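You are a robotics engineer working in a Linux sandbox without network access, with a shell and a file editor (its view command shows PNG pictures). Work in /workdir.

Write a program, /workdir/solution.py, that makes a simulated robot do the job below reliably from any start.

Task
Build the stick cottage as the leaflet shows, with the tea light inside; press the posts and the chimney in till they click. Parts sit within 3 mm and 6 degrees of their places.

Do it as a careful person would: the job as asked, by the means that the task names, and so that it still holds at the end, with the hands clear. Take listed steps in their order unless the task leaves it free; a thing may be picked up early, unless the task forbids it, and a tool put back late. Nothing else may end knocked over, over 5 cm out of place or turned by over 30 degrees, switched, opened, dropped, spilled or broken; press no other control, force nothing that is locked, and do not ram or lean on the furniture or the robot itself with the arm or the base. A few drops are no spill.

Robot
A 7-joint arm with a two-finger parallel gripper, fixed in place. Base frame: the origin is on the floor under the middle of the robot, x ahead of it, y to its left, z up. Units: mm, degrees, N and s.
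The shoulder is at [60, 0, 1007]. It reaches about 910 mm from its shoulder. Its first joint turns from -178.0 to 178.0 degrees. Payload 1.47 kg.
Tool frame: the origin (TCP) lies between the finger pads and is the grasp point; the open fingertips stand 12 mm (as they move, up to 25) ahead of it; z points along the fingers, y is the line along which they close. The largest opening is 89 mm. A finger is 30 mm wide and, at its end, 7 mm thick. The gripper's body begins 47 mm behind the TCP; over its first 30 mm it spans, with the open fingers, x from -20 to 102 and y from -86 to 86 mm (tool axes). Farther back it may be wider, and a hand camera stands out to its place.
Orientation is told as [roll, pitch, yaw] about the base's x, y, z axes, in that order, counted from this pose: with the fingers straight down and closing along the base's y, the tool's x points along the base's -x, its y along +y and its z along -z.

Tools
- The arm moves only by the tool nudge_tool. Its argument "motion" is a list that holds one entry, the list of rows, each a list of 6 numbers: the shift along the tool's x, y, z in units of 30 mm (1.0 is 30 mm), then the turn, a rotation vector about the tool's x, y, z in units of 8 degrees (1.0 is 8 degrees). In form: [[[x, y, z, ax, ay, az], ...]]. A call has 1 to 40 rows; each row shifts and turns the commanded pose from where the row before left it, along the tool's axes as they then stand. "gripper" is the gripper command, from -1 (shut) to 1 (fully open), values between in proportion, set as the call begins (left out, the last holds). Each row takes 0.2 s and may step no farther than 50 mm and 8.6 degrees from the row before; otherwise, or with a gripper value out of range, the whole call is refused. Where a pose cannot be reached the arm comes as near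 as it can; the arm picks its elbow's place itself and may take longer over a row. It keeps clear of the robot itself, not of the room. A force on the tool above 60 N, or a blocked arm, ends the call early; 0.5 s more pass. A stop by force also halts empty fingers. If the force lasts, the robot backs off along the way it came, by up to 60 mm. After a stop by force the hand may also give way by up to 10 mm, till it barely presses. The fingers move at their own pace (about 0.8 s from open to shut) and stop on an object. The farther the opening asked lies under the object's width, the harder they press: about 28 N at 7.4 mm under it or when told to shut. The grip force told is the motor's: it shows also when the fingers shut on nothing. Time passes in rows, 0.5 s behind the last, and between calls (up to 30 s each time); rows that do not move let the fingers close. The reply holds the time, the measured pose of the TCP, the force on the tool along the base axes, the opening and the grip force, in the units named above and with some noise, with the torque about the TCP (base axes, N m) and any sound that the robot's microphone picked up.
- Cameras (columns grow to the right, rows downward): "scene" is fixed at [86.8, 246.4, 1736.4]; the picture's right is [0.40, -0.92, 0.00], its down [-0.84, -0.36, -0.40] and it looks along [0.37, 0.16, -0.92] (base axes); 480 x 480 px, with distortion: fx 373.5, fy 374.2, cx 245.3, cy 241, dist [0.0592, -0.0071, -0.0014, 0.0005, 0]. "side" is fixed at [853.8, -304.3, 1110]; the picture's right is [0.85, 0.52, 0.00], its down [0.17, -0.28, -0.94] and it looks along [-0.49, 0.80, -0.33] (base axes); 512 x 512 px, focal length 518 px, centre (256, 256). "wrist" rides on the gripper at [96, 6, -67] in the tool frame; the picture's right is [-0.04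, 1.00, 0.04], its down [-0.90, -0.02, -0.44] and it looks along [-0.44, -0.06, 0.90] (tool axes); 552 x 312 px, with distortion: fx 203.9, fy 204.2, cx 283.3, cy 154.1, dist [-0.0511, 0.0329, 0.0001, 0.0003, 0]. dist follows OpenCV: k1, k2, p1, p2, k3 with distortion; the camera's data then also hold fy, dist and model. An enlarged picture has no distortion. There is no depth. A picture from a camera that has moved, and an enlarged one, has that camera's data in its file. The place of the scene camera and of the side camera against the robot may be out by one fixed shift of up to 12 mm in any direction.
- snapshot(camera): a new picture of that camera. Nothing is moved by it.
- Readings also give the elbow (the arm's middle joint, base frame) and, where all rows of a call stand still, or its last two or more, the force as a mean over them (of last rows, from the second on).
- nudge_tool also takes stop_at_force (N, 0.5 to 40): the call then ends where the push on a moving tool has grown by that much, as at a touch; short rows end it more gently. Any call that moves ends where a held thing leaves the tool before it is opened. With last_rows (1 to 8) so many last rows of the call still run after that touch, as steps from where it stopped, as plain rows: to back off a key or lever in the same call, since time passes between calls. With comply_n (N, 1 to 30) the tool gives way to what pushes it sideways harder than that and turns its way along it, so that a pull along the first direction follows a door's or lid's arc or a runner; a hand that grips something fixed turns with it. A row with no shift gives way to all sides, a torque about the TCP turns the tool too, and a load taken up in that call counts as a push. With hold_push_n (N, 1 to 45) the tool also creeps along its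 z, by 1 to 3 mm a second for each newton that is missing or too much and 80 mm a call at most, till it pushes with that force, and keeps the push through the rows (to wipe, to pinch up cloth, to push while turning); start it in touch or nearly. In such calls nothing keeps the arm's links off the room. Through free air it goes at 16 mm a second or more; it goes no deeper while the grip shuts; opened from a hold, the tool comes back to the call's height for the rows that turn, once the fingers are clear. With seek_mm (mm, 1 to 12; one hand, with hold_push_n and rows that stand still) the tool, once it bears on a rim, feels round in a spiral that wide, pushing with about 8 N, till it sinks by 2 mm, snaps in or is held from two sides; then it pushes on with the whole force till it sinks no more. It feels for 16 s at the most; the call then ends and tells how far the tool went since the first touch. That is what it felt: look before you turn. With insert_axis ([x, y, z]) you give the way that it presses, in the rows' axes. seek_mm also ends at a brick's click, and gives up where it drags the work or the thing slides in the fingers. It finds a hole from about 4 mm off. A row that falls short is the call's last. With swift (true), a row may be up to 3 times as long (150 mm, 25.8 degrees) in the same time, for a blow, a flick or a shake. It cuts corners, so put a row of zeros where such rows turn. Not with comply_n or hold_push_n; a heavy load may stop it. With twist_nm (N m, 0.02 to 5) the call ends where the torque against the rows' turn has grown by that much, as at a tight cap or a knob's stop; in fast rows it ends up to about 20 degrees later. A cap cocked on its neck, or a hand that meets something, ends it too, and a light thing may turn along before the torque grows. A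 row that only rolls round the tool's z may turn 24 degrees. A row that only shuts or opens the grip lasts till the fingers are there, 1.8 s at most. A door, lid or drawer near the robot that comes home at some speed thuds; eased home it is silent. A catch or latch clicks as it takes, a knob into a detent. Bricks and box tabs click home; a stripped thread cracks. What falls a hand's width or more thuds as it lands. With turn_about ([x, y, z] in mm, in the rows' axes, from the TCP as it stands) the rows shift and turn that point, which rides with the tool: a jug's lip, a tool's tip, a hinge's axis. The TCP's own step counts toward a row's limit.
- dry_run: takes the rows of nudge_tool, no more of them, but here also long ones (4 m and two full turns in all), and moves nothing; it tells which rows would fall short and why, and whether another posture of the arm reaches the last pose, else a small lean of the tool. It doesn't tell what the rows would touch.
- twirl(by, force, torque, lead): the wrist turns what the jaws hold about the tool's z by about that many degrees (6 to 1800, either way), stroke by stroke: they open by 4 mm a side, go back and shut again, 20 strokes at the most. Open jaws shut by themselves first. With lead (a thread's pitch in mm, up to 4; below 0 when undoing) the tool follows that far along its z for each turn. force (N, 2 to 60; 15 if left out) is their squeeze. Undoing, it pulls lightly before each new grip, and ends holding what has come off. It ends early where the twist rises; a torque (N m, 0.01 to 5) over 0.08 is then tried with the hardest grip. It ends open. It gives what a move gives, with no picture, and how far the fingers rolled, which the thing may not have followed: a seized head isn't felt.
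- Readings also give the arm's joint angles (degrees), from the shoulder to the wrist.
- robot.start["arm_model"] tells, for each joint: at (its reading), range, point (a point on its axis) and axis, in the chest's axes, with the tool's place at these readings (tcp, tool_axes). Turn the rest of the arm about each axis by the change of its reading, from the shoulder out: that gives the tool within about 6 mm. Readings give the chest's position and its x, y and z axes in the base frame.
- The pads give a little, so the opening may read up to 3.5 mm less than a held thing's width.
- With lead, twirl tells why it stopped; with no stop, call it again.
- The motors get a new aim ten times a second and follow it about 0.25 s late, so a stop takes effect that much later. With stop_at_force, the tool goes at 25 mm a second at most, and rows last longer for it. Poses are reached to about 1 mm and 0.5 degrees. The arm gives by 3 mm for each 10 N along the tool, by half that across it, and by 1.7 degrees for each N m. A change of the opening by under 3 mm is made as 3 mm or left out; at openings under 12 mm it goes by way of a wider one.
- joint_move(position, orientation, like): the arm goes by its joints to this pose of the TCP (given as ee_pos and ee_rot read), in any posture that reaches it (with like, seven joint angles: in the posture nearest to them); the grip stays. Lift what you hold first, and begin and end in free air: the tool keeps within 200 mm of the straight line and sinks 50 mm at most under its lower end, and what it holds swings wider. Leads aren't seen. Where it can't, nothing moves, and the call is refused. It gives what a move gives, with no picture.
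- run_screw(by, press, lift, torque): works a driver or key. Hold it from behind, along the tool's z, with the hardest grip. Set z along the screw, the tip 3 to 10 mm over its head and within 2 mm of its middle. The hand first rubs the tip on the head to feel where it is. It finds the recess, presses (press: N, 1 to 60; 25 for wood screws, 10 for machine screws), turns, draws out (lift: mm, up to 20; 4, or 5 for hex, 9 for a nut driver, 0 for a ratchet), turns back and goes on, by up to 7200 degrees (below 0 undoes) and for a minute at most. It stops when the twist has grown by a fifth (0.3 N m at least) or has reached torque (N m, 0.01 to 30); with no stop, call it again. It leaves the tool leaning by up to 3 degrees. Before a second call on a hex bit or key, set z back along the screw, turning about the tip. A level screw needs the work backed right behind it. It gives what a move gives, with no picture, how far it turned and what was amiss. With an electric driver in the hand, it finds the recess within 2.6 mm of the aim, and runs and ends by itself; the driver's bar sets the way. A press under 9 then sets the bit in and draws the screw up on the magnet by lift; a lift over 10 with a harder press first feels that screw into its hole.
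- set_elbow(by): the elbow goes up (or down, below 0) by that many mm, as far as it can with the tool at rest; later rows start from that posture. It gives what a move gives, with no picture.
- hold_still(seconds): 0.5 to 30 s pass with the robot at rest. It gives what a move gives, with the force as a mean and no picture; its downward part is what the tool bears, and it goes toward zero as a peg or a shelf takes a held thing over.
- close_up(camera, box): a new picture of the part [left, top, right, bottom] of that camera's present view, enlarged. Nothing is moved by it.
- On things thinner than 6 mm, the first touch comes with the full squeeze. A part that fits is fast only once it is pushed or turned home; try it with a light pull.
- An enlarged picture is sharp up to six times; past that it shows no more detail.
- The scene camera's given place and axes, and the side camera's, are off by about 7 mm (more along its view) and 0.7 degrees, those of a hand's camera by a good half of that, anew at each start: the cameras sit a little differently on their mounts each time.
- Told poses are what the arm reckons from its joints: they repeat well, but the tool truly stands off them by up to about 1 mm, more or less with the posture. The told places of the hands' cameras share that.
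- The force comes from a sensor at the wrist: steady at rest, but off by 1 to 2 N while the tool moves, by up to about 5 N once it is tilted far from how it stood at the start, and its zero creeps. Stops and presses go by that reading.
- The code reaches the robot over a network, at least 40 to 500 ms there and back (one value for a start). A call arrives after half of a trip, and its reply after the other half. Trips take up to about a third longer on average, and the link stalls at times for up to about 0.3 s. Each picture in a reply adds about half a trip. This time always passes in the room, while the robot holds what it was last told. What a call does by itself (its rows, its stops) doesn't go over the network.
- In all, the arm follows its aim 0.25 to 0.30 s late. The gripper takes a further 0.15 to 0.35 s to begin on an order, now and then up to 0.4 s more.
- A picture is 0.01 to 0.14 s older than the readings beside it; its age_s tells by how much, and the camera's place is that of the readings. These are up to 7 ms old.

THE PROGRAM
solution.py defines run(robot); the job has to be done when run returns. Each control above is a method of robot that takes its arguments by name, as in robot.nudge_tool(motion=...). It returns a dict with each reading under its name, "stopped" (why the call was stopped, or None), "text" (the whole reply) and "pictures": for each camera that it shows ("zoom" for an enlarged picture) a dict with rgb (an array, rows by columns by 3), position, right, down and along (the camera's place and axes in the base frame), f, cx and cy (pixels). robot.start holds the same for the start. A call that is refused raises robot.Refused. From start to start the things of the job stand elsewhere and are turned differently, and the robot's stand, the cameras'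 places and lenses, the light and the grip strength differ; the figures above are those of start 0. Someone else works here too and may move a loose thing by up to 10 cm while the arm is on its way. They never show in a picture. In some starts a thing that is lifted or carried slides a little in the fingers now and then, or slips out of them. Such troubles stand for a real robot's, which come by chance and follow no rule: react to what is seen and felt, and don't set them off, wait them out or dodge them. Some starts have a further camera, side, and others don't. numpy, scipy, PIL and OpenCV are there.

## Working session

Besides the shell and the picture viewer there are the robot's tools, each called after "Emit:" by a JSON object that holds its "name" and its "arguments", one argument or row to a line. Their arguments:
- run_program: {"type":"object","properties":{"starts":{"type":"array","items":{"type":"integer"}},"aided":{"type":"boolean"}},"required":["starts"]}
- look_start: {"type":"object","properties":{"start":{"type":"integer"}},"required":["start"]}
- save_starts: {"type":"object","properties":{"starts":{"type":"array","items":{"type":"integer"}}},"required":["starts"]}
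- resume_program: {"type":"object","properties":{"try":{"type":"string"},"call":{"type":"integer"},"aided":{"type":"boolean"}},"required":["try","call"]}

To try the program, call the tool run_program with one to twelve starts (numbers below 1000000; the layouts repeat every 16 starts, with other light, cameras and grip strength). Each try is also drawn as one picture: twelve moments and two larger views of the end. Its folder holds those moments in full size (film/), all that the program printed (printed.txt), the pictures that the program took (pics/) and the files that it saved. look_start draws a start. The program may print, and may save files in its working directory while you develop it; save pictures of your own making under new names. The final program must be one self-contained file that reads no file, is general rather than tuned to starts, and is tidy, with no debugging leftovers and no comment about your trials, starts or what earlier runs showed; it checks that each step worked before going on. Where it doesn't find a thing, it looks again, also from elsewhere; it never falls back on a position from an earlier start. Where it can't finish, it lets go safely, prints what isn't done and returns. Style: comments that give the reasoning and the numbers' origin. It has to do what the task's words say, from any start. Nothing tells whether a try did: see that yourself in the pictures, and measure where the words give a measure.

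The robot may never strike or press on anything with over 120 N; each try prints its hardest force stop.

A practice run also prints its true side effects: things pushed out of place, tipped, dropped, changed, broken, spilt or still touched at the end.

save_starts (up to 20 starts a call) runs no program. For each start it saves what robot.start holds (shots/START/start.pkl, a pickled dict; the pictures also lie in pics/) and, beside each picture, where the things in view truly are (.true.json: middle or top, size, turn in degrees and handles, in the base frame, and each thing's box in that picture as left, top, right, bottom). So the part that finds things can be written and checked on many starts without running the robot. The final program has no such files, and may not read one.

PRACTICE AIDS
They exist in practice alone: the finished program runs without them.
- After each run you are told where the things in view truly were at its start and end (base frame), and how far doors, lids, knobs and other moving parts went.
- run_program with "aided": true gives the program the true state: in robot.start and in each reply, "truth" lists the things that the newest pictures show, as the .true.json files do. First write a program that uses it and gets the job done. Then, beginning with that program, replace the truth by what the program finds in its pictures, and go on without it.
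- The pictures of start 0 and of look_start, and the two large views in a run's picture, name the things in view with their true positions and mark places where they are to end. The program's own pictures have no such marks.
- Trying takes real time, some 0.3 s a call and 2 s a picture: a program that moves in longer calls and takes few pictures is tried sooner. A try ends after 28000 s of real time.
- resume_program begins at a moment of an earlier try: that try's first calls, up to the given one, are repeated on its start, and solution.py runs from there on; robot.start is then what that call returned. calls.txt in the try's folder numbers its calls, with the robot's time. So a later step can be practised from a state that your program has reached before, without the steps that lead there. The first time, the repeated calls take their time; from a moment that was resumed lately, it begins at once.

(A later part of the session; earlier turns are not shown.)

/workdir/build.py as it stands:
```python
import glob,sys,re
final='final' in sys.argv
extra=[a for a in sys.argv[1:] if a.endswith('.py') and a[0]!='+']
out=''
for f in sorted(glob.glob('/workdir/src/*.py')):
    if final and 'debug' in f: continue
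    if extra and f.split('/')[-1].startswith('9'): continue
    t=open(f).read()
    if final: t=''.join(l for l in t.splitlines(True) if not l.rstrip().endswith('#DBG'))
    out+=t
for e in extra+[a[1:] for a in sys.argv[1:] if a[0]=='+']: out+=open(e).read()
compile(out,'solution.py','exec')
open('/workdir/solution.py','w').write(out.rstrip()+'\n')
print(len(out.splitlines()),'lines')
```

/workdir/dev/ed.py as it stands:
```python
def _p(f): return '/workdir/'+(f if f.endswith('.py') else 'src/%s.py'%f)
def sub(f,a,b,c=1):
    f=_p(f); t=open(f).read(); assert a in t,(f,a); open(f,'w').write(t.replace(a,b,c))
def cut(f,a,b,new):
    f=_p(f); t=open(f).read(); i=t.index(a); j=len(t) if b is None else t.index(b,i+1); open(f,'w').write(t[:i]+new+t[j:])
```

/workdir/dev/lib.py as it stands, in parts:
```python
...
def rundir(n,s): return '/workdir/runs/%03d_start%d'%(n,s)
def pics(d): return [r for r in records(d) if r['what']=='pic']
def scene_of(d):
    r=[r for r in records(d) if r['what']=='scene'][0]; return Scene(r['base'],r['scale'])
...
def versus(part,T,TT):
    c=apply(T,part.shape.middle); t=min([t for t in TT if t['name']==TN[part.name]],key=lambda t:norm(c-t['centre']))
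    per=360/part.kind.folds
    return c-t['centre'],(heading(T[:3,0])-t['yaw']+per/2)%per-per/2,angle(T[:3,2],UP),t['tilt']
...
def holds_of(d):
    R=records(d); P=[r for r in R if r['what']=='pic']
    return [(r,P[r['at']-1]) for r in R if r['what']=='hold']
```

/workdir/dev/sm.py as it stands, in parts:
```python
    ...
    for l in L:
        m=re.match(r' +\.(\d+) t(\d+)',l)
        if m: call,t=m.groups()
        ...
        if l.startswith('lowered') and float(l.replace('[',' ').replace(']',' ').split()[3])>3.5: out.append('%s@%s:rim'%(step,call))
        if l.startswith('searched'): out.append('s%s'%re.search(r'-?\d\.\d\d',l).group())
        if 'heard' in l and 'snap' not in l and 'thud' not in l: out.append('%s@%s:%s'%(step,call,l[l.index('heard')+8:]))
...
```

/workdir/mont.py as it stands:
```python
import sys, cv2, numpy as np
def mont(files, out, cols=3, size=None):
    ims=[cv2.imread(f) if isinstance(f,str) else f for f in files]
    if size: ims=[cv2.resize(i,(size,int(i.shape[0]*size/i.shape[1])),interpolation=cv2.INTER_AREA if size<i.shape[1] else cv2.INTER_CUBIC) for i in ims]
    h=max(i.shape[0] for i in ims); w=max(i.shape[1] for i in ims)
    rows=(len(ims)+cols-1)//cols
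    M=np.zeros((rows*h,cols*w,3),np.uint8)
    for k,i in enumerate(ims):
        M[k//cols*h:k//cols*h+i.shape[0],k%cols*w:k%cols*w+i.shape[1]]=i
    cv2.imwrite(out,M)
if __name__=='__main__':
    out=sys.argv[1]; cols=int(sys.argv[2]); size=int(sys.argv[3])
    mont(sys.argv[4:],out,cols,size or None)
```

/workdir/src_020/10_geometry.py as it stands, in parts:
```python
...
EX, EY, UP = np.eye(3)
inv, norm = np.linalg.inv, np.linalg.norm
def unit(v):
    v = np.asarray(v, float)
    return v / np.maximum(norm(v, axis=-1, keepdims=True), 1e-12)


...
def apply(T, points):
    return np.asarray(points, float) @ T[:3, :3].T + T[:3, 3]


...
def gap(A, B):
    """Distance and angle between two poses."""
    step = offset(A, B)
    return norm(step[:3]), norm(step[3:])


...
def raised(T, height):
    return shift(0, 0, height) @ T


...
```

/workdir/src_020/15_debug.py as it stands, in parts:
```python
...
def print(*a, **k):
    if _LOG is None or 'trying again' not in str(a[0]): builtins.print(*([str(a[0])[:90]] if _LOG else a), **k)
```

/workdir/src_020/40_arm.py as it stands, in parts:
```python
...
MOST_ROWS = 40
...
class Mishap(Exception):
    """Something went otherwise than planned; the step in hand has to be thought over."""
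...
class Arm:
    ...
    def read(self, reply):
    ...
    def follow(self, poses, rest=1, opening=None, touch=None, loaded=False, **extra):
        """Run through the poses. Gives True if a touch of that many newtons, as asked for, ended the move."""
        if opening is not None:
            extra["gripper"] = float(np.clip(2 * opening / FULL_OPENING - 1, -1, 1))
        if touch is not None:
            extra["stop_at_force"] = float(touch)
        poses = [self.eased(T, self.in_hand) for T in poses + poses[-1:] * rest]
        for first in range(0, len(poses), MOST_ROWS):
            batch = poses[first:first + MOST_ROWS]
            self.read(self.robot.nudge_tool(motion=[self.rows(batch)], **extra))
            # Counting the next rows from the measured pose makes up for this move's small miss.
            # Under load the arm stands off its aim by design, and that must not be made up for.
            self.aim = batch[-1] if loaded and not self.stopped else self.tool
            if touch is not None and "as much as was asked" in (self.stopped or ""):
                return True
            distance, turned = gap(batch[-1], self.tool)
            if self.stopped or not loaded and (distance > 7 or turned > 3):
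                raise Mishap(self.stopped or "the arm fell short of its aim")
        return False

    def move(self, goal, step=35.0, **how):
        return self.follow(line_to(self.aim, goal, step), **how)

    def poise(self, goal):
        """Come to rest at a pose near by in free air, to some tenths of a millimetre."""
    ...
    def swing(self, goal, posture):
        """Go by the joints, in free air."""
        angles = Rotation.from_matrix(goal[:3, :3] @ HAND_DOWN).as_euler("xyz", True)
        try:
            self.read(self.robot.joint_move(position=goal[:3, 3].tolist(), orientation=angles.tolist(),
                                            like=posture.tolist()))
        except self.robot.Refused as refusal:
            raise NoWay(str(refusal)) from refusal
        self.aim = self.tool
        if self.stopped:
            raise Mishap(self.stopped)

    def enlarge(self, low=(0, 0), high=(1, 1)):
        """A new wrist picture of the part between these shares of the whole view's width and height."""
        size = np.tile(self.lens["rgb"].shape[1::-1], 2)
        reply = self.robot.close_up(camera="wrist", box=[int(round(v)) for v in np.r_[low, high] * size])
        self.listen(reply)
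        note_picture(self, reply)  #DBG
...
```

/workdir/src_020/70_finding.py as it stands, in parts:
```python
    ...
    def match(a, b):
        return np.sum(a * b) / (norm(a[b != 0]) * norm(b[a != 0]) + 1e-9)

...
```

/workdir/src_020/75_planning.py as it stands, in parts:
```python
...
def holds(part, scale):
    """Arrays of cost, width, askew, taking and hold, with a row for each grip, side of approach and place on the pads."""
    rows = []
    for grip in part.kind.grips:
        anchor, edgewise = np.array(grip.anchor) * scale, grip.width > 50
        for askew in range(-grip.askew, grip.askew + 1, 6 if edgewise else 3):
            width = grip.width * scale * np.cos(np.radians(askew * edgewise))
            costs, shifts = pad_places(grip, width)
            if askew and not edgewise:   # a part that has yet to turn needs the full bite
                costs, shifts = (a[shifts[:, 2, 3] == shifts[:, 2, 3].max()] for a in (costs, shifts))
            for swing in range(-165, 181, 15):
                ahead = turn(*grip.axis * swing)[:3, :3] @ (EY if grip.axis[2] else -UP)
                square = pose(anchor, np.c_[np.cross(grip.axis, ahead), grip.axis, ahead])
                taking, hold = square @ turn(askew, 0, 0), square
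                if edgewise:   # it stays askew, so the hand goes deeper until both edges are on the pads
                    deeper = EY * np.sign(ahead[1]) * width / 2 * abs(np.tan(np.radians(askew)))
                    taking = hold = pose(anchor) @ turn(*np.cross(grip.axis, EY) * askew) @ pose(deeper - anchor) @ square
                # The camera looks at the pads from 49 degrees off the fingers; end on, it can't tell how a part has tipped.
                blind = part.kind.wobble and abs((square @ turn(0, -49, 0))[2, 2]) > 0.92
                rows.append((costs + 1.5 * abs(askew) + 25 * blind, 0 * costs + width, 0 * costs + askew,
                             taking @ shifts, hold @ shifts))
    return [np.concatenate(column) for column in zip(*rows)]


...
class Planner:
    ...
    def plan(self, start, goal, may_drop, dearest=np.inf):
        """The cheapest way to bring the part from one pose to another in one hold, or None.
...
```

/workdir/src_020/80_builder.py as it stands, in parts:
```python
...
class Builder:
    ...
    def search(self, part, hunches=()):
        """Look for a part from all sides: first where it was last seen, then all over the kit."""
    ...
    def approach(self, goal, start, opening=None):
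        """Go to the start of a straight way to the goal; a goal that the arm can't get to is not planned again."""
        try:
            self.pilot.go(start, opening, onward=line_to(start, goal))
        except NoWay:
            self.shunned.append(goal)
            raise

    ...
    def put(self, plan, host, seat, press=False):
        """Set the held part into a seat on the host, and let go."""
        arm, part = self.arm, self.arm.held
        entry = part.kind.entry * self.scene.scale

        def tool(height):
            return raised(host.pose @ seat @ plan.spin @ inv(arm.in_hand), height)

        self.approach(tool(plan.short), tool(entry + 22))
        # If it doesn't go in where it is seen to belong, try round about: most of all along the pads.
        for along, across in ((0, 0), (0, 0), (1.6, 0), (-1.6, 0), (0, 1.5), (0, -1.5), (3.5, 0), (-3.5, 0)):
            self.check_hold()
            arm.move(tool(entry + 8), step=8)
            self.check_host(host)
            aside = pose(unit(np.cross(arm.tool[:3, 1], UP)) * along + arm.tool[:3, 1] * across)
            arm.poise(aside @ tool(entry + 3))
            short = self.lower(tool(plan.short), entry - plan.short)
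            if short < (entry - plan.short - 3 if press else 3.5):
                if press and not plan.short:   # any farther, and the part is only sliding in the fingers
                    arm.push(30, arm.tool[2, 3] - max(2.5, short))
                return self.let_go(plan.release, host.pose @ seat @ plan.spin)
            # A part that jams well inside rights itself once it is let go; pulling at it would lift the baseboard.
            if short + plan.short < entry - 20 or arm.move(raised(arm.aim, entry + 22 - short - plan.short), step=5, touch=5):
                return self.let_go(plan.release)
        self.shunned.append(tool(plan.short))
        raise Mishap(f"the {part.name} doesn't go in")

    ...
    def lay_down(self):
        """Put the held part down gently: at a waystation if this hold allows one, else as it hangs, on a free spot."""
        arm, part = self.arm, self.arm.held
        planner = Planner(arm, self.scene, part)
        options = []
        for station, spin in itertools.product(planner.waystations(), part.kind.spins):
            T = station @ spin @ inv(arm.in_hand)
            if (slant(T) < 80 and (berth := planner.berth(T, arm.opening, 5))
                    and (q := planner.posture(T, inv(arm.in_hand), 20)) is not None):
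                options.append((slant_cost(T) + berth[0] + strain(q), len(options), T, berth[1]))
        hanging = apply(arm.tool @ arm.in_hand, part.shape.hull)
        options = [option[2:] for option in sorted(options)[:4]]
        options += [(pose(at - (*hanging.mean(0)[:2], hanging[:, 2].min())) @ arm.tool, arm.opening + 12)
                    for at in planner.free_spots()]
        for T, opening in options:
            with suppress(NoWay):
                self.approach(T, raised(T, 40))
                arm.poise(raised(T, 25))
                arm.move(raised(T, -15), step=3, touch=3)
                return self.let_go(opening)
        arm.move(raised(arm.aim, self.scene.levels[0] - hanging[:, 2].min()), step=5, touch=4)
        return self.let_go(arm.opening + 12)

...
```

View /workdir/v/show.png

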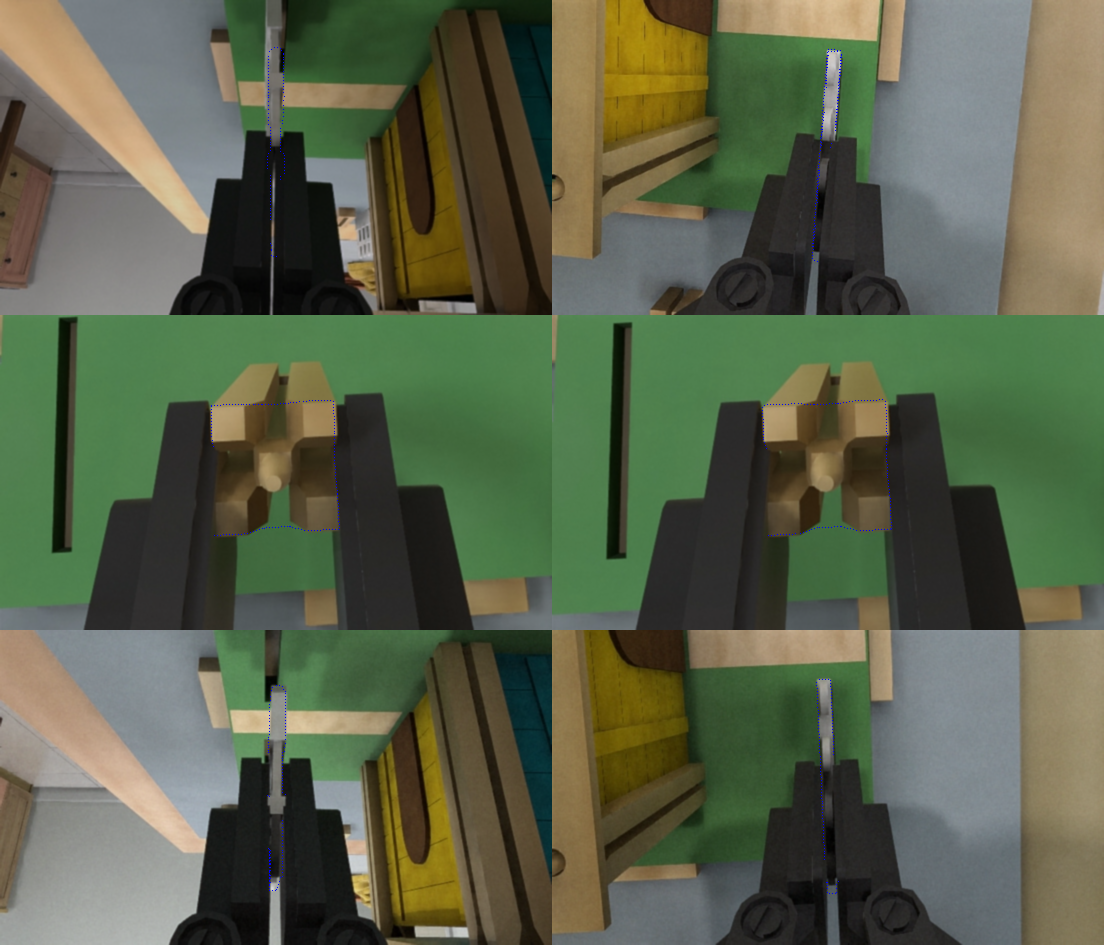

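```bash
cd /workdir && python3 - <<'E'
import glob,re,collections
D=collections.defaultdict(list)
for d in sorted(glob.glob('runs/0[12]*')):
    try: L=open(d+'/log.txt').read().splitlines()
    except: continue
    cur=None
    for l in L:
        m=re.match(r'PLAN ([a-z ]+) (True|False).* short ([\d.]+)',l)
        if m:
            cur=[] if m.group(2)=='True' else None; sh=float(m.group(3))
            if cur is not None: D[m.group(1).split()[-1].replace('wall','panel')].append((d[5:].replace('_start',':'),cur))
        if l.startswith('lowered') and cur is not None: cur.append(round(float(l.replace('[',' ').replace(']',' ').split()[3])+sh,1))
for k,v in D.items():
    v=[x for x in v if x[1]]; one=sorted(x[1][0] for x in v if len(x[1])==1)
    print(k,len(v),'single',one[0],one[len(one)//2],one[-4:]); print('   ',' '.join('%s%s'%(a[1:],str(b).replace(' ','')) for a,b in v if len(b)>1))
E
```

```text
post 237 single -0.7 1.1 [2.0, 2.1, 2.2, 5.7]
    14:11[10.1,1.7] 20:313[9.3,9.4,9.4,9.4,9.5,9.6,9.5,9.5]
light 55 single -0.1 0.8 [1.9, 2.0, 2.1, 2.2]
    
panel 215 single -2.5 -0.4 [11.8, 12.0, 12.2, 63.0]
    
roof 50 single -0.6 0.1 [1.2, 1.3, 1.8, 1.9]
    
chimney 49 single 1.5 2.3 [3.1, 3.1, 3.2, 3.2]
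    14:1[3.5,3.3] 14:13[11.0,12.5,11.8,11.7,11.3,11.4,10.6,9.4] 14:14[4.3,2.5] 14:3[9.0,9.4,10.2,9.5,10.0,10.1,11.0,9.1] 14:3[8.7,9.3,9.1,8.7,1.5] 14:9[5.1,3.6,4.2,3.6,5.0,3.4]
fence 95 single -0.9 0.1 [0.8, 0.8, 1.1, 1.6]
    14:0[11.0,10.8,-0.9] 14:1[11.5,0.2] 14:15[10.2,1.1] 14:3[11.4,-0.1] 14:4[11.8,0.5] 15:101[11.5,0.7] 15:108[11.6,0.2] 15:108[11.3,0.6] 15:109[12.0,11.9,11.1,-0.3] 15:99[11.4,0.1] 16:101[11.2,-0.0] 16:102[11.0,11.8,12.2,0.0] 17:204[12.1,0.7] 17:205[12.2,12.1,12.1,0.5] 17:210[11.2,-0.2] 20:305[11.3,-0.3] 20:308[11.1,0.3] 20:309[13.8,3.5,1.1] 20:311[3.9,3.9,4.7,13.9,14.5,14.8,14.2,14.5] 20:312[11.3,-0.1] 20:313[11.3,0.3] 20:313[11.2,0.3]
```

```bash
cd /workdir && export OMP_NUM_THREADS=1 OPENBLAS_NUM_THREADS=1 && cat > dev/fe.py <<'E'
import sys,re; sys.path.insert(0,'/workdir/dev')
from lib import *
num=lambda l:[float(x) for x in re.findall(r'-?\d+\.\d*',l)]
rows=[]
for d in sorted(glob.glob('/workdir/runs/01[57]_*')+glob.glob('/workdir/runs/02*')):
    try: L=open(d+'/log.txt').read().splitlines(); P=pics(d)
    except: continue
    on=False
    for l in L:
        if l.startswith('PLAN'): on=l.startswith('PLAN fence True'); h=None
        m=re.match(r' +pic (\d+)',l)
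        if m: k=int(m.group(1))
        if on and l.startswith(('hold','SLID')): h=num(l); kk=k
        if on and l.startswith('lowered'):
            on=False; T=P[kk]['tool']; al=unit(np.cross(T[:3,1],UP)); ac=np.cross(UP,al); lo=np.array(num(l))
            r=[r for r,p in holds_of(d) if p['n']==kk][0]; sc=scene_of(d); e0,y,_,tt=versus(sc.parts[r['index']],T@r['H'],P[kk]['truth'])
            s=T[:3,:3]@h[:3]; rows.append((int(np.sign(T[2,0])),int(lo[2]>8),s@al,s[2],h[4],-e0@al,-e0[2],s@ac,-e0@ac,lo@al,lo@ac,tt))
A=np.array(rows); print('cfg rim est_al est_z turn true_al true_z est_ac true_ac arm_al arm_ac tilt')
for c in (-1,1):
    B=A[(A[:,0]==c)&(A[:,1]==0)]; print('ok',len(B),np.median(B,0),'\n   ',B.std(0)); print(A[(A[:,0]==c)&(A[:,1]==1)])
E
python3 dev/fe.py
```

```text
cfg rim est_al est_z turn true_al true_z est_ac true_ac arm_al arm_ac tilt
ok 36 [-1.    0.    0.   -0.    0.   -0.23  0.07  0.   -0.09  0.   -0.01  1.  ] 
    [0.   0.   0.36 1.28 0.   0.6  1.44 0.15 0.38 0.34 0.4  0.57]
[[-1.    1.   -0.   -0.    0.   -0.07 -0.47 -0.19 -0.19 -0.22  0.24  1.  ]
 [-1.    1.    0.25 -0.43 -0.    0.58 -1.42 -0.06 -0.47 -0.31  0.63  1.  ]
 [-1.    1.    0.25 -0.43 -0.    1.03 -1.34  0.2   0.37 -0.24 -1.03  1.  ]
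 [-1.    1.   -0.   -0.    0.   -1.26 -0.2  -0.04  0.42 -0.09  0.49  1.  ]
 [-1.    1.    0.43  0.25 -0.    1.17 -0.5  -0.18 -0.88 -0.34 -0.17  2.  ]
 [-1.    1.   -0.    0.    0.   -0.05 -0.4   0.16  0.28  0.22  0.52  1.  ]
 [-1.    1.    1.12  0.07  0.   -0.2   0.45  0.38  0.56  0.46  0.46  1.  ]
 [-1.    1.    0.25 -0.43 -0.    0.07 -0.35 -0.15 -0.64  0.64 -0.39  2.  ]
 [-1.    1.    0.43  0.25  0.   -0.08 -0.1   0.01  0.38 -0.12  0.04  0.  ]
 [-1.    1.   -0.25  0.43  0.   -0.2  -0.06 -0.35 -0.41 -0.06  0.66  1.  ]
 [-1.    1.   -0.25  0.43  0.   -0.58  0.14 -0.21  0.08 -0.01 -0.91  0.  ]]
ok 5 [ 1.    0.    0.    0.    0.    0.3  -0.35  0.02 -0.43 -0.08 -0.1   1.  ] 
    [0.   0.   0.34 0.22 0.   0.41 1.93 0.15 0.42 0.49 0.28 0.98]
[[ 1.    1.   -1.53 -0.15  2.1   1.32 -0.83 -0.1   0.44 -0.18  0.68  2.  ]
 [ 1.    1.   -2.55 -0.45  2.1  -1.15 -0.76  0.   -0.08  0.73 -0.46  1.  ]
 [ 1.    1.   -0.68 -0.18  0.   -0.34 -4.12  0.05 -0.36  0.26 -0.81  4.  ]]
```

```bash
cd /workdir && export OMP_NUM_THREADS=1 OPENBLAS_NUM_THREADS=1 && python3 - <<'E'
import sys; sys.path.insert(0,'dev')
from ed import *
sub('80_builder','(0, 1.5), (0, -1.5), (3.5, 0)','(0, 1), (0, -1), (3.5, 0)')
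sub('80_builder','''            arm.move(tool(entry + 8), step=8)
''','''            if arm.move(tool(entry + 8), step=5, touch=5) and gap(arm.tool, tool(entry + 8))[0] > 2:
                raise Mishap(f"the {part.name} meets something before it should")
''')
sub('80_builder','''            if short < (entry - plan.short - 3 if press else 3.5):
''','''            if short < np.clip(entry - plan.short - 3, 2.5, 9):   # it is past the rim, if perhaps lower in the fingers than seen
''')
sub('80_builder','''                self.approach(T, raised(T, 40))
                arm.poise(raised(T, 25))
''','''                self.approach(T, raised(T, 50))
                arm.poise(raised(T, 45))   # it may hang lower than is known
''')
sub('40_arm','''            batch = poses[first:first + MOST_ROWS]
''','''            batch, before = poses[first:first + MOST_ROWS], self.force
''')
sub('40_arm','''            if self.stopped or not loaded and (distance > 7 or turned > 3):
                raise Mishap(self.stopped or "the arm fell short of its aim")
''','''            if self.stopped:
                raise Mishap(self.stopped)
            if not loaded and (distance > 7 or turned > 3):
                if norm(self.force - before) > 9:   # something holds it back: take the load off
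                    self.aim = batch[-1]
                    self.move(self.tool, loaded=True)
                raise Mishap("the arm fell short of its aim")
''')
sub('75_planning','blind = part.kind.wobble and abs(','blind = part.kind.clicks and abs(')
E
cat dev/slide.py | head -40
```

```text
import sys; sys.path.insert(0,'/workdir/dev')
import lib
from lib import *
rnd=np.random.default_rng(1); errs={}
for d in sorted(glob.glob('/workdir/runs/%03d_start*'%int(sys.argv[1])),key=lambda d:int(d.split('start')[1])):
    try: sc=scene_of(d)
    except Exception: continue
    out=[]; R=records(d); P=[r for r in R if r['what']=='pic']; H=None
    for r in R:
        if r['what']=='plan': H=None; n=0
        if r['what']!='hold' or n>1: continue
        n+=1; p=P[r['at']-1]; part=sc.parts[r['index']]; v=view_of(p); tool=p['tool']
        for q,T in zip(sc.parts,r['poses']): q.pose=T
        if H is None: H=r['H']
        e,y,tl,tt=versus(part,tool@H,p['truth']); e=-e@tool[:3,:3]
        def est(H):
            T,sh=fit(part.shape,tool@H,[v],sc.things(part),(.05,.5,.05,1.5,.05,1.5),(2,1,.6),axes=tool[:3,:3]); H1=inv(tool)@T
            S=slide_on_pads(v,part.shape,tool,H1,sc.things(part)); return S@H1,S
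        t0=time.time(); H1,S=est(H); dt=time.time()-t0; m=apply(H1,part.shape.middle)-apply(H,part.shape.middle)
        if np.abs(m).max()>.9 or np.abs(e).max()>1.6 or abs(rotvec(S)[1])>.1: out.append('%s#%d %.1f,%.1f,r%.1f (%.1f,%.1f)'%(part.name[:2],p['n'],m[0],m[2],rotvec(S)[1],e[0],e[2]))
        H2,_=est(shift(rnd.normal()*2.5,0,rnd.normal()*2.5)@shift(0,0,16)@turn(0,rnd.normal()*1.5,0)@shift(0,0,-16)@H1)
        tip=np.array([0,0,part.shape.low[2]]); dd=apply(tool@H2,tip)-apply(tool@H1,tip); errs.setdefault(part.name[:2],[]).append((norm(dd[:2]),abs(dd[2]),gap(H1,H2)[1]))
    print(d.split('start')[1],'|'.join(out))
for k,e in errs.items(): print(k,len(e),np.median(e,0),np.max(e,0))
print(dt)
```

```bash
cd /workdir && python3 - <<'E'
import sys; sys.path.insert(0,'dev')
from ed import *
sub('75_planning',"# The camera looks at the pads from 49 degrees off the fingers; end on, it can't tell how a part has tipped.","# The camera sees the pads from 49 degrees off the fingers; end on, it can't tell where a peg points.")
E
python3 build.py +dev/drop.py
```

```text
2168 lines
```

Emit:
{"name": "run_program", "arguments": {
  "starts": [320,321,322,323,324,325],
  "aided": true
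}}

```text
start 320: the program ran to its end; ended at 323 s after 253 calls; force stops 0; side effects: none; picture: runs/021_start320/film.png
truly, at the start (base frame, mm): plain wall panel middle [320.0, 676.0, 776.0], turned -37.0 degrees; window panel middle [196.0, 775.0, 776.0], turned 169.0 degrees; window panel middle [257.0, 593.0, 776.0], turned -37.0 degrees; door panel middle [140.0, 664.0, 776.0], turned -88.0 degrees; battery tea light middle [206.0, 427.0, 753.0], turned -58.0 degrees; stick roof middle [586.0, 391.0, 772.0], turned 56.0 degrees; picket fence middle [631.0, 197.0, 760.0], turned 143.0 degrees; picket fence middle [695.0, 296.0, 760.0], turned 137.0 degrees; grooved post middle [220.0, 482.0, 790.0], turned -129.0 degrees; grooved post middle [174.0, 518.0, 790.0], turned 143.0 degrees; grooved post middle [152.0, 546.0, 788.0], turned 151.0 degrees; grooved post middle [56.0, 605.0, 788.0], turned 143.0 degrees; chimney middle [660.0, 131.0, 746.0], turned -150.0 degrees
truly, at the end (base frame, mm): plain wall panel middle [320.0, 676.0, 776.0], turned -37.0 degrees; window panel middle [196.0, 775.0, 776.0], turned 169.0 degrees; window panel middle [257.0, 593.0, 776.0], turned -37.0 degrees; door panel middle [140.0, 664.0, 776.0], turned -88.0 degrees; battery tea light middle [206.0, 427.0, 753.0], turned -58.0 degrees; stick roof middle [586.0, 391.0, 772.0], turned 56.0 degrees; picket fence middle [631.0, 197.0, 760.0], turned 143.0 degrees; picket fence middle [695.0, 296.0, 760.0], turned 137.0 degrees; grooved post middle [461.0, 656.0, 742.0], turned -89.0 degrees; grooved post middle [174.0, 518.0, 790.0], turned 143.0 degrees; grooved post middle [152.0, 546.0, 788.0], turned 151.0 degrees; grooved post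 middle [56.0, 605.0, 788.0], turned 143.0 degrees; chimney middle [660.0, 131.0, 746.0], turned -150.0 degrees; leaflet middle [647.0, 689.0, 859.0], turned -32.0 degrees; garden baseboard middle [419.0, 492.0, 746.0], turned -37.0 degrees; cottage kit board middle [408.0, 477.0, 743.0], turned -37.0 degrees
Stopped: there is no way to get at the post as it lies. Not done: step 2 (post), step 2 (p

start 321: the program ran to its end; ended at 1922 s after 1213 calls; force stops 0; side effects: none; picture: runs/021_start321/film.png
truly, at the start (base frame, mm): plain wall panel middle [380.0, 551.0, 778.0], turned -47.0 degrees; window panel middle [283.0, 655.0, 778.0], turned -47.0 degrees; window panel middle [304.0, 480.0, 778.0], turned -47.0 degrees; door panel middle [212.0, 558.0, 778.0], turned 24.0 degrees; battery tea light middle [328.0, 262.0, 758.0], turned 105.0 degrees; stick roof middle [724.0, 199.0, 774.0], turned -141.0 degrees; picket fence middle [609.0, 52.0, 762.0], turned 121.0 degrees; picket fence middle [661.0, 71.0, 762.0], turned 131.0 degrees; grooved post middle [250.0, 377.0, 791.0], turned -47.0 degrees; grooved post middle [210.0, 420.0, 791.0], turned 131.0 degrees; grooved post middle [170.0, 463.0, 791.0], turned 38.0 degrees; grooved post middle [129.0, 506.0, 791.0], turned -47.0 degrees; chimney middle [575.0, 1.0, 748.0], turned -167.0 degrees; garden baseboard middle [447.0, 354.0, 748.0], turned -47.0 degrees; cottage kit board middle [433.0, 341.0, 745.0], turned -47.0 degrees; leaflet middle [593.0, 627.0, 861.0], turned -47.0 degrees
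truly, at the end (base frame, mm): plain wall panel middle [509.0, 411.0, 793.0], turned 132.0 degrees; window panel middle [429.0, 414.0, 793.0], turned -137.0 degrees; window panel middle [505.0, 331.0, 793.0], turned 42.0 degrees; door panel middle [425.0, 334.0, 793.0], turned 133.0 degrees; battery tea light middle [467.0, 372.0, 766.0], turned 66.0 degrees; stick roof middle [467.0, 373.0, 869.0], turned -48.0 degrees; picket fence middle [350.0, 332.0, 766.0], turned -48.0 degrees; picket fence middle [416.0, 259.0, 766.0], turned 134.0 degrees; grooved post middle [470.0, 453.0, 794.0], turned 44.0 degrees; grooved post middle [547.0, 369.0, 794.0], turned 133.0 degrees; grooved post middle [386.0, 376.0, 794.0], turned 42.0 degrees; grooved post middle [463.0, 292.0, 794.0], turned -138.0 degrees; chimney middle [467.0, 373.0, 910.0], turned 33.0 degrees; cottage kit board middle [433.0, 341.0, 745.0], turned -47.0 degrees; garden baseboard middle [447.0, 355.0, 748.0], turned -47.0 degrees
The cottage is built.

start 322: the program ran to its end; ended at 1902 s after 1209 calls; force stops 0; side effects: none; picture: runs/021_start322/film.png
truly, at the start (base frame, mm): plain wall panel middle [170.0, 608.0, 780.0], turned -36.0 degrees; window panel middle [56.0, 692.0, 780.0], turned -36.0 degrees; window panel middle [109.0, 525.0, 780.0], turned -36.0 degrees; door panel middle [-6.0, 608.0, 780.0], turned -36.0 degrees; battery tea light middle [313.0, 158.0, 752.0], turned -173.0 degrees; stick roof middle [600.0, 316.0, 776.0], turned 169.0 degrees; picket fence middle [479.0, 122.0, 765.0], turned 131.0 degrees; picket fence middle [535.0, 191.0, 765.0], turned 160.0 degrees; grooved post middle [75.0, 415.0, 794.0], turned -36.0 degrees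; grooved post middle [7.0, 455.0, 792.0], turned 140.0 degrees; grooved post middle [-19.0, 484.0, 794.0], turned 144.0 degrees; grooved post middle [-67.0, 518.0, 794.0], turned -36.0 degrees; chimney middle [410.0, 97.0, 750.0], turned -113.0 degrees; garden baseboard middle [272.0, 428.0, 750.0], turned -36.0 degrees; cottage kit board middle [261.0, 413.0, 748.0], turned -36.0 degrees
truly, at the end (base frame, mm): plain wall panel middle [321.0, 496.0, 795.0], turned -36.0 degrees; window panel middle [243.0, 484.0, 795.0], turned -126.0 degrees; window panel middle [334.0, 417.0, 795.0], turned -126.0 degrees; door panel middle [254.0, 405.0, 795.0], turned -36.0 degrees; battery tea light middle [287.0, 450.0, 769.0], turned 70.0 degrees; stick roof middle [288.0, 451.0, 871.0], turned 144.0 degrees; picket fence middle [182.0, 388.0, 769.0], turned -36.0 degrees; picket fence middle [260.0, 330.0, 769.0], turned -36.0 degrees; grooved post middle [276.0, 530.0, 797.0], turned -36.0 degrees; grooved post middle [367.0, 463.0, 797.0], turned 54.0 degrees; grooved post middle [209.0, 438.0, 797.0], turned 144.0 degrees; grooved post middle [300.0, 371.0, 797.0], turned -126.0 degrees; chimney middle [-79.0, 541.0, 751.0], turned -72.0 degrees; cottage kit board middle [261.0, 413.0, 748.0], turned -36.0 degrees; garden baseboard middle [272.0, 429.0, 750.0], turned -36.0 degrees
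The cottage is built.

start 323: the program ran to its end; ended at 698 s after 420 calls; force stops 0; side effects: none; picture: runs/021_start323/film.png
truly, at the start (base frame, mm): plain wall panel middle [677.0, 13.0, 772.0], turned -103.0 degrees; window panel middle [708.0, 153.0, 772.0], turned -103.0 degrees; window panel middle [575.0, 36.0, 772.0], turned -103.0 degrees; door panel middle [590.0, 184.0, 772.0], turned 69.0 degrees; battery tea light middle [335.0, -408.0, 752.0], turned 8.0 degrees; stick roof middle [591.0, -469.0, 768.0], turned -98.0 degrees; picket fence middle [386.0, -477.0, 757.0], turned 80.0 degrees; picket fence middle [453.0, -486.0, 757.0], turned 76.0 degrees; grooved post middle [458.0, 0.0, 784.0], turned 62.0 degrees; grooved post middle [473.0, 81.0, 786.0], turned -103.0 degrees; grooved post middle [486.0, 139.0, 786.0], turned -103.0 degrees; grooved post middle [499.0, 196.0, 786.0], turned -12.0 degrees; chimney middle [331.0, -486.0, 742.0], turned 180.0 degrees; garden baseboard middle [551.0, -154.0, 742.0], turned -103.0 degrees; cottage kit board middle [533.0, -149.0, 740.0], turned -103.0 degrees; leaflet middle [857.0, -185.0, 850.0], turned -91.0 degrees
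truly, at the end (base frame, mm): plain wall panel middle [677.0, 13.0, 772.0], turned -103.0 degrees; window panel middle [708.0, 153.0, 772.0], turned -103.0 degrees; window panel middle [575.0, 36.0, 772.0], turned -103.0 degrees; door panel middle [591.0, 184.0, 772.0], turned 69.0 degrees; battery tea light middle [335.0, -408.0, 752.0], turned 8.0 degrees; stick roof middle [591.0, -469.0, 768.0], turned -98.0 degrees; picket fence middle [386.0, -477.0, 757.0], turned 80.0 degrees; picket fence middle [453.0, -486.0, 757.0], turned 76.0 degrees; grooved post middle [748.0, -101.0, 733.0], turned -163.0 degrees; grooved post middle [473.0, 81.0, 786.0], turned -103.0 degrees; grooved post middle [486.0, 139.0, 786.0], turned -103.0 degrees; grooved post middle [499.0, 196.0, 786.0], turned -12.0 degrees; chimney middle [331.0, -486.0, 742.0], turned 179.0 degrees; garden baseboard middle [551.0, -154.0, 742.0], turned -103.0 degrees; cottage kit board middle [533.0, -149.0, 740.0], turned -103.0 degrees
Stopped: the post is nowhere to be seen. Not done: step 2 (post), step 2 (post), step 2 (p

start 324: the program ran to its end; ended at 1017 s after 884 calls; force stops 0; side effects: none; picture: runs/021_start324/film.png
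truly, at the start (base frame, mm): plain wall panel middle [344.0, 689.0, 769.0], turned -40.0 degrees; window panel middle [236.0, 780.0, 769.0], turned -40.0 degrees; window panel middle [278.0, 610.0, 769.0], turned -40.0 degrees; door panel middle [191.0, 683.0, 769.0], turned 58.0 degrees; battery tea light middle [514.0, 335.0, 750.0], turned -27.0 degrees; stick roof middle [607.0, 396.0, 765.0], turned -131.0 degrees; picket fence middle [631.0, 205.0, 754.0], turned 140.0 degrees; picket fence middle [690.0, 297.0, 754.0], turned 143.0 degrees; grooved post middle [238.0, 503.0, 783.0], turned -40.0 degrees; grooved post middle [193.0, 540.0, 783.0], turned 141.0 degrees; grooved post middle [122.0, 579.0, 781.0], turned 132.0 degrees; grooved post middle [104.0, 615.0, 783.0], turned -40.0 degrees; chimney middle [686.0, 191.0, 740.0], turned -101.0 degrees; garden baseboard middle [434.0, 504.0, 740.0], turned -40.0 degrees; cottage kit board middle [422.0, 490.0, 737.0], turned -40.0 degrees
truly, at the end (base frame, mm): plain wall panel middle [344.0, 689.0, 769.0], turned -40.0 degrees; window panel middle [236.0, 780.0, 769.0], turned -40.0 degrees; window panel middle [278.0, 610.0, 769.0], turned -40.0 degrees; door panel middle [191.0, 683.0, 769.0], turned 58.0 degrees; battery tea light middle [514.0, 335.0, 750.0], turned -27.0 degrees; stick roof middle [607.0, 396.0, 765.0], turned -131.0 degrees; picket fence middle [631.0, 205.0, 754.0], turned 140.0 degrees; picket fence middle [690.0, 297.0, 754.0], turned 143.0 degrees; grooved post middle [486.0, 678.0, 731.0], turned 50.0 degrees; grooved post middle [193.0, 541.0, 783.0], turned 141.0 degrees; grooved post middle [122.0, 579.0, 781.0], turned 132.0 degrees; grooved post middle [104.0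, 615.0, 783.0], turned -40.0 degrees; chimney middle [686.0, 191.0, 740.0], turned -101.0 degrees; garden baseboard middle [434.0, 505.0, 740.0], turned -40.0 degrees; cottage kit board middle [422.0, 490.0, 737.0], turned -40.0 degrees
Stopped: the post is nowhere to be seen. Not done: step 2 (post), step 2 (post), step 2 (p

start 325: the program ran to its end; ended at 259 s after 207 calls; force stops 0; side effects: sc post0 was dropped, not set down; picture: runs/021_start325/film.png
truly, at the start (base frame, mm): plain wall panel middle [537.0, 536.0, 773.0], turned -57.0 degrees; window panel middle [459.0, 657.0, 773.0], turned -57.0 degrees; window panel middle [448.0, 478.0, 773.0], turned -57.0 degrees; door panel middle [370.0, 600.0, 773.0], turned -57.0 degrees; battery tea light middle [586.0, 159.0, 753.0], turned 66.0 degrees; stick roof middle [704.0, 158.0, 769.0], turned -179.0 degrees; picket fence middle [672.0, -7.0, 758.0], turned 123.0 degrees; picket fence middle [764.0, 35.0, 758.0], turned 124.0 degrees; grooved post middle [376.0, 386.0, 787.0], turned -57.0 degrees; grooved post middle [344.0, 436.0, 787.0], turned 123.0 degrees; grooved post middle [311.0, 486.0, 787.0], turned -57.0 degrees; grooved post middle [267.0, 514.0, 785.0], turned 113.0 degrees; chimney middle [853.0, -19.0, 735.0], turned -68.0 degrees; garden baseboard middle [569.0, 327.0, 743.0], turned -57.0 degrees; cottage kit board middle [553.0, 316.0, 740.0], turned -57.0 degrees
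truly, at the end (base frame, mm): plain wall panel middle [537.0, 536.0, 773.0], turned -57.0 degrees; window panel middle [459.0, 657.0, 773.0], turned -57.0 degrees; window panel middle [448.0, 478.0, 773.0], turned -57.0 degrees; door panel middle [370.0, 600.0, 773.0], turned -57.0 degrees; battery tea light middle [586.0, 159.0, 753.0], turned 66.0 degrees; stick roof middle [704.0, 158.0, 769.0], turned -179.0 degrees; picket fence middle [672.0, -7.0, 758.0], turned 123.0 degrees; picket fence middle [764.0, 35.0, 758.0], turned 124.0 degrees; grooved post middle [372.0, 437.0, 743.0], turned -164.0 degrees; grooved post middle [344.0, 436.0, 787.0], turned 123.0 degrees; grooved post middle [311.0, 486.0, 787.0], turned -57.0 degrees; grooved post middle [267.0, 514.0, 785.0], turned 113.0 degrees; chimney middle [853.0, -19.0, 735.0], turned -68.0 degrees; garden baseboard middle [569.0, 327.0, 743.0], turned -57.0 degrees; cottage kit board middle [553.0, 316.0, 740.0], turned -57.0 degrees; leaflet middle [810.0, 508.0, 857.0], turned -62.0 degrees
Stopped: there is no way to get at the post as it lies. Not done: step 2 (post), step 2 (p
```

```bash
cd /workdir && export OMP_NUM_THREADS=1 OPENBLAS_NUM_THREADS=1 && python3 dev/sm.py 21 | cut -c1-900; cat > dev/wh.py <<'E'
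import sys,re; sys.path.insert(0,'/workdir/dev')
from lib import *
for a in sys.argv[1:]:
    n,s,name=a.split(':'); d=rundir(int(n),int(s)); sc=scene_of(d); print(a)
    for l in open(d+'/log.txt'):
        m=re.match(r' +\.(\d+) ',l)
        if m: c=m.group(1)
        m=re.match(r' +pic (\d+)',l)
        if m: k=m.group(1)
        if name in l and l.startswith('searched') and '[' in l and float(re.search(r'-?\d\.\d\d',l).group())>.45: print('  ',c,'pic',k,l[9:l.index('[')],apply(inv(sc.kit),[float(x) for x in l[l.index('[')+1:l.index(']')].split()]).round())
        elif name in l and l.startswith(('DRAG','PLAN')): print('  ',c,re.sub(' +',' ',l.strip()))
E
python3 dev/wh.py 21:320:post 21:323:post 21:324:post 21:325:post 21:322:chimney
```

```text
320(L0) t322 snaps 0 FAIL creep 1.0 n13 worst 472.3 imney tilt 96| post@137:DROP; s0.48; s0.77; s0.84; s0.81; !! Hopeless there is no way to get at the post as it lies
321(L1) t1920 snaps 5 BUILT creep 1.5 n13 worst 1.7 light tilt 0| post@142:DROP; s0.89; post@184:DROP; s0.83; tea @344:DROP; s0.78; plai@417:DROP; s0.75; s0.80; plai:detour; wind@551:DROP; s0.72; wind:detour; wind:detour; door@695:DROP; s0.84; door:detour; door@735:SLID; door@781:rim; door@811:rim; door@823:the door panel isn't where it was; s0.72; roof@895:DROP; s0.69; chim@969:DROP; s0.85; chim:detour; fenc@1068:DROP; s0.80; s0.72; fenc:detour
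322(L2) t1900 snaps 4 BUILT creep 0.5 n13 worst 410.3 imney tilt 85| post@149:DROP; s0.78; post@191:DROP; s0.85; post:detour; tea @375:DROP; s0.77; tea :detour; tea :detour; plai@497:DROP; s0.79; plai:detour; wind@595:DROP; s0.68; door@697:DROP; s0.69; roof@769:DROP; s0.82; chim:detour; chim@842:DROP; s0.86; chim@877:stopped in row 14: the arm was blocked (arm near the robot's body); ; chim@882:stopped in row 3: the arm was blocked (arm near the robot's body); t; chim@887:stopped in row 3: the arm was blocked (arm near the robot's body); t; chim@892:stopped in row 2: the arm was blocked (arm near the robot's body); t; chim@897:stopped in row 2: the arm was blocked (arm near the robot's body); t; chim@902:stopped in row 3: the arm was blocked (arm near the robot's body); t; chim@907:stopped in row 3: the arm was blocked (arm near the robot's body); t; chim@912:stopped in row 3: the arm wa
323(L3) t694 snaps 0 FAIL creep 0.6 n13 worst 439.4 imney tilt 90| post@137:DROP; s0.35; s0.40; s0.33; s0.28; s0.25; s0.55; s0.35; s0.25; s0.49; s0.18; s0.29; !! Hopeless the post is nowhere to be seen
324(L4) t1017 snaps 0 FAIL creep 1.1 n13 worst 438.5 imney tilt 90| post@139:DROP; s0.87; post:detour; post@180:DROP; s0.76; post:detour; post@221:SLID; post@246:SLIP; s0.76; post@319:stopped in row 3: the arm was blocked; the commanded pose is now the; post@320:SLIP; post@368:stopped in row 3: the arm was blocked; the commanded pose is now the; post@369:SLIP; post@416:stopped in row 3: the arm was blocked (hand on something outside); t; post@454:SLIP; post@503:stopped in row 3: the arm was blocked; the commanded pose is now the; post@504:SLIP; post@552:stopped in row 3: the arm was blocked; the commanded pose is now the; post@553:SLIP; post@603:SLIP; post@608:the post isn't where it was;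 s0.41; s0.39; s0.36; s0.38; s0.42; s0.26; s0.49; s0.24; s0.29; s0.30; s0.26; !! Hopeless the post is nowhere to be seen
325(L5) t259 snaps 0 FAIL creep 0.4 n13 worst 477.6 imney tilt 90| post@137:DROP; s0.92; post:detour; post@177:DROP; s0.83; !! Hopeless there is no way to get at the post as it lies
21:320:post
   119 PLAN post True 1.35 slant 0.12 0.01 askew 0.00 short 0 w 15.26
   159 pic 78 post 0.48  [-31. 160.   5.]
   185 pic 94 post 0.77  [-45. 167.   5.]
   185 DRAG post [ 38.97 -22.5 0. ] 25.00
   216 pic 110 post 0.84  [-43. 173.   4.]
   216 DRAG post [-38.97 22.5 0. ] 45.00
   249 pic 126 post 0.81  [-63. 178.   4.]
21:323:post
   118 PLAN post True 0.80 slant 0.15 0.01 askew 0.00 short 0 w 15.23
   285 pic 158 post 0.55  [-270. -109.   49.]
   363 pic 206 post 0.49  [-270. -109.   50.]
21:324:post
   121 PLAN post True 3.74 slant 14.61 14.98 askew 0.00 short 0 w 15.03
   161 pic 78 post 0.87  [-150.  -55.   12.]
   161 PLAN post False 64.53 slant 7.93 75.00 askew 0.00 short 0 w 15.03
   204 pic 96 post 0.76  [-152.  -53.   14.]
   204 PLAN post False 63.82 slant 5.44 75.00 askew 0.00 short 0 w 15.03
   231 PLAN post True 3.82 slant 15.00 14.98 askew 0.00 short 0 w 15.03
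   267 pic 120 post 0.76  [-151. -105.   51.]
   267 PLAN post True 3.76 slant 14.75 14.98 askew 0.00 short 0 w 15.03
   321 PLAN post True 3.00 slant 15.00 14.98 askew 0.00 short 0 w 15.03
   370 PLAN post True 3.00 slant 14.91 14.98 askew 0.00 short 0 w 15.03
   417 PLAN post True 2.96 slant 14.83 14.98 askew 0.00 short 0 w 15.03
   455 PLAN post True 2.96 slant 14.84 14.98 askew 0.00 short 0 w 15.03
   505 PLAN post True 2.92 slant 14.55 14.97 askew 0.00 short 0 w 15.03
   554 PLAN post True 2.80 slant 13.73 14.97 askew 0.00 short 0 w 15.03
   604 PLAN post True 2.90 slant 14.42 14.97 askew 0.00 short 0 w 15.03
   780 pic 275 post 0.49  [-73. 155.   7.]
21:325:post
   118 PLAN post True 1.06 slant 0.23 0.00 askew 0.00 short 0 w 15.44
   159 pic 78 post 0.92  [-55.  66.  23.]
   159 PLAN post False 69.94 slant 15.17 75.00 askew 0.00 short 0 w 15.44
   202 pic 96 post 0.83  [-200.  -86.    8.]
21:322:chimney
   825 PLAN chimney False 66.44 slant 29.87 65.00 askew 0.00 short 0 w 15.12
   868 pic 300 chimney 0.86  [-350.  -97.    8.]
   868 PLAN chimney True 41.15 slant 40.54 45.07 askew 0.00 short 0 w 17.95
   877 PLAN chimney True 41.15 slant 40.54 45.07 askew 0.00 short 0 w 17.95
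   882 PLAN chimney True 41.15 slant 40.54 45.07 askew 0.00 short 0 w 17.95
   887 PLAN chimney True 41.15 slant 40.54 45.07 askew 0.00 short 0 w 17.95
   892 PLAN chimney True 41.15 slant 40.54 45.07 askew 0.00 short 0 w 17.95
   897 PLAN chimney True 41.15 slant 40.54 45.07 askew 0.00 short 0 w 17.95
   902 PLAN chimney True 41.15 slant 40.54 45.07 askew 0.00 short 0 w 17.95
   907 PLAN chimney True 41.15 slant 40.54 45.07 askew 0.00 short 0 w 17.95
   912 PLAN chimney True 41.15 slant 40.54 45.07 askew 0.00 short 0 w 17.95
   917 PLAN chimney True 41.15 slant 40.54 45.07 askew 0.00 short 0 w 17.95
   922 PLAN chimney True 41.15 slant 40.54 45.07 askew 0.00 short 0 w 17.95
   927 PLAN chimney True 41.15 slant 40.54 45.07 askew 0.00 short 0 w 17.95
   932 PLAN chimney True 41.15 slant 40.54 45.07 askew 0.00 short 0 w 17.95
   937 PLAN chimney True 41.15 slant 40.54 45.07 askew 0.00 short 0 w 17.95
   942 PLAN chimney True 41.15 slant 40.54 45.07 askew 0.00 short 0 w 17.95
   947 PLAN chimney True 41.15 slant 40.54 45.07 askew 0.00 short 0 w 17.95
   952 PLAN chimney True 41.15 slant 40.54 45.07 askew 0.00 short 0 w 17.95
   957 PLAN chimney True 41.15 slant 40.54 45.07 askew 0.00 short 0 w 17.95
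   962 PLAN chimney True 41.15 slant 40.54 45.07 askew 0.00 short 0 w 17.95
   967 PLAN chimney True 41.15 slant 40.54 45.07 askew 0.00 short 0 w 17.95
   972 PLAN chimney True 41.15 slant 40.54 45.07 askew 0.00 short 0 w 17.95
   977 PLAN chimney True 41.15 slant 40.54 45.07 askew 0.00 short 0 w 17.95
   982 PLAN chimney True 41.15 slant 40.54 45.07 askew 0.00 short 0 w 17.95
```

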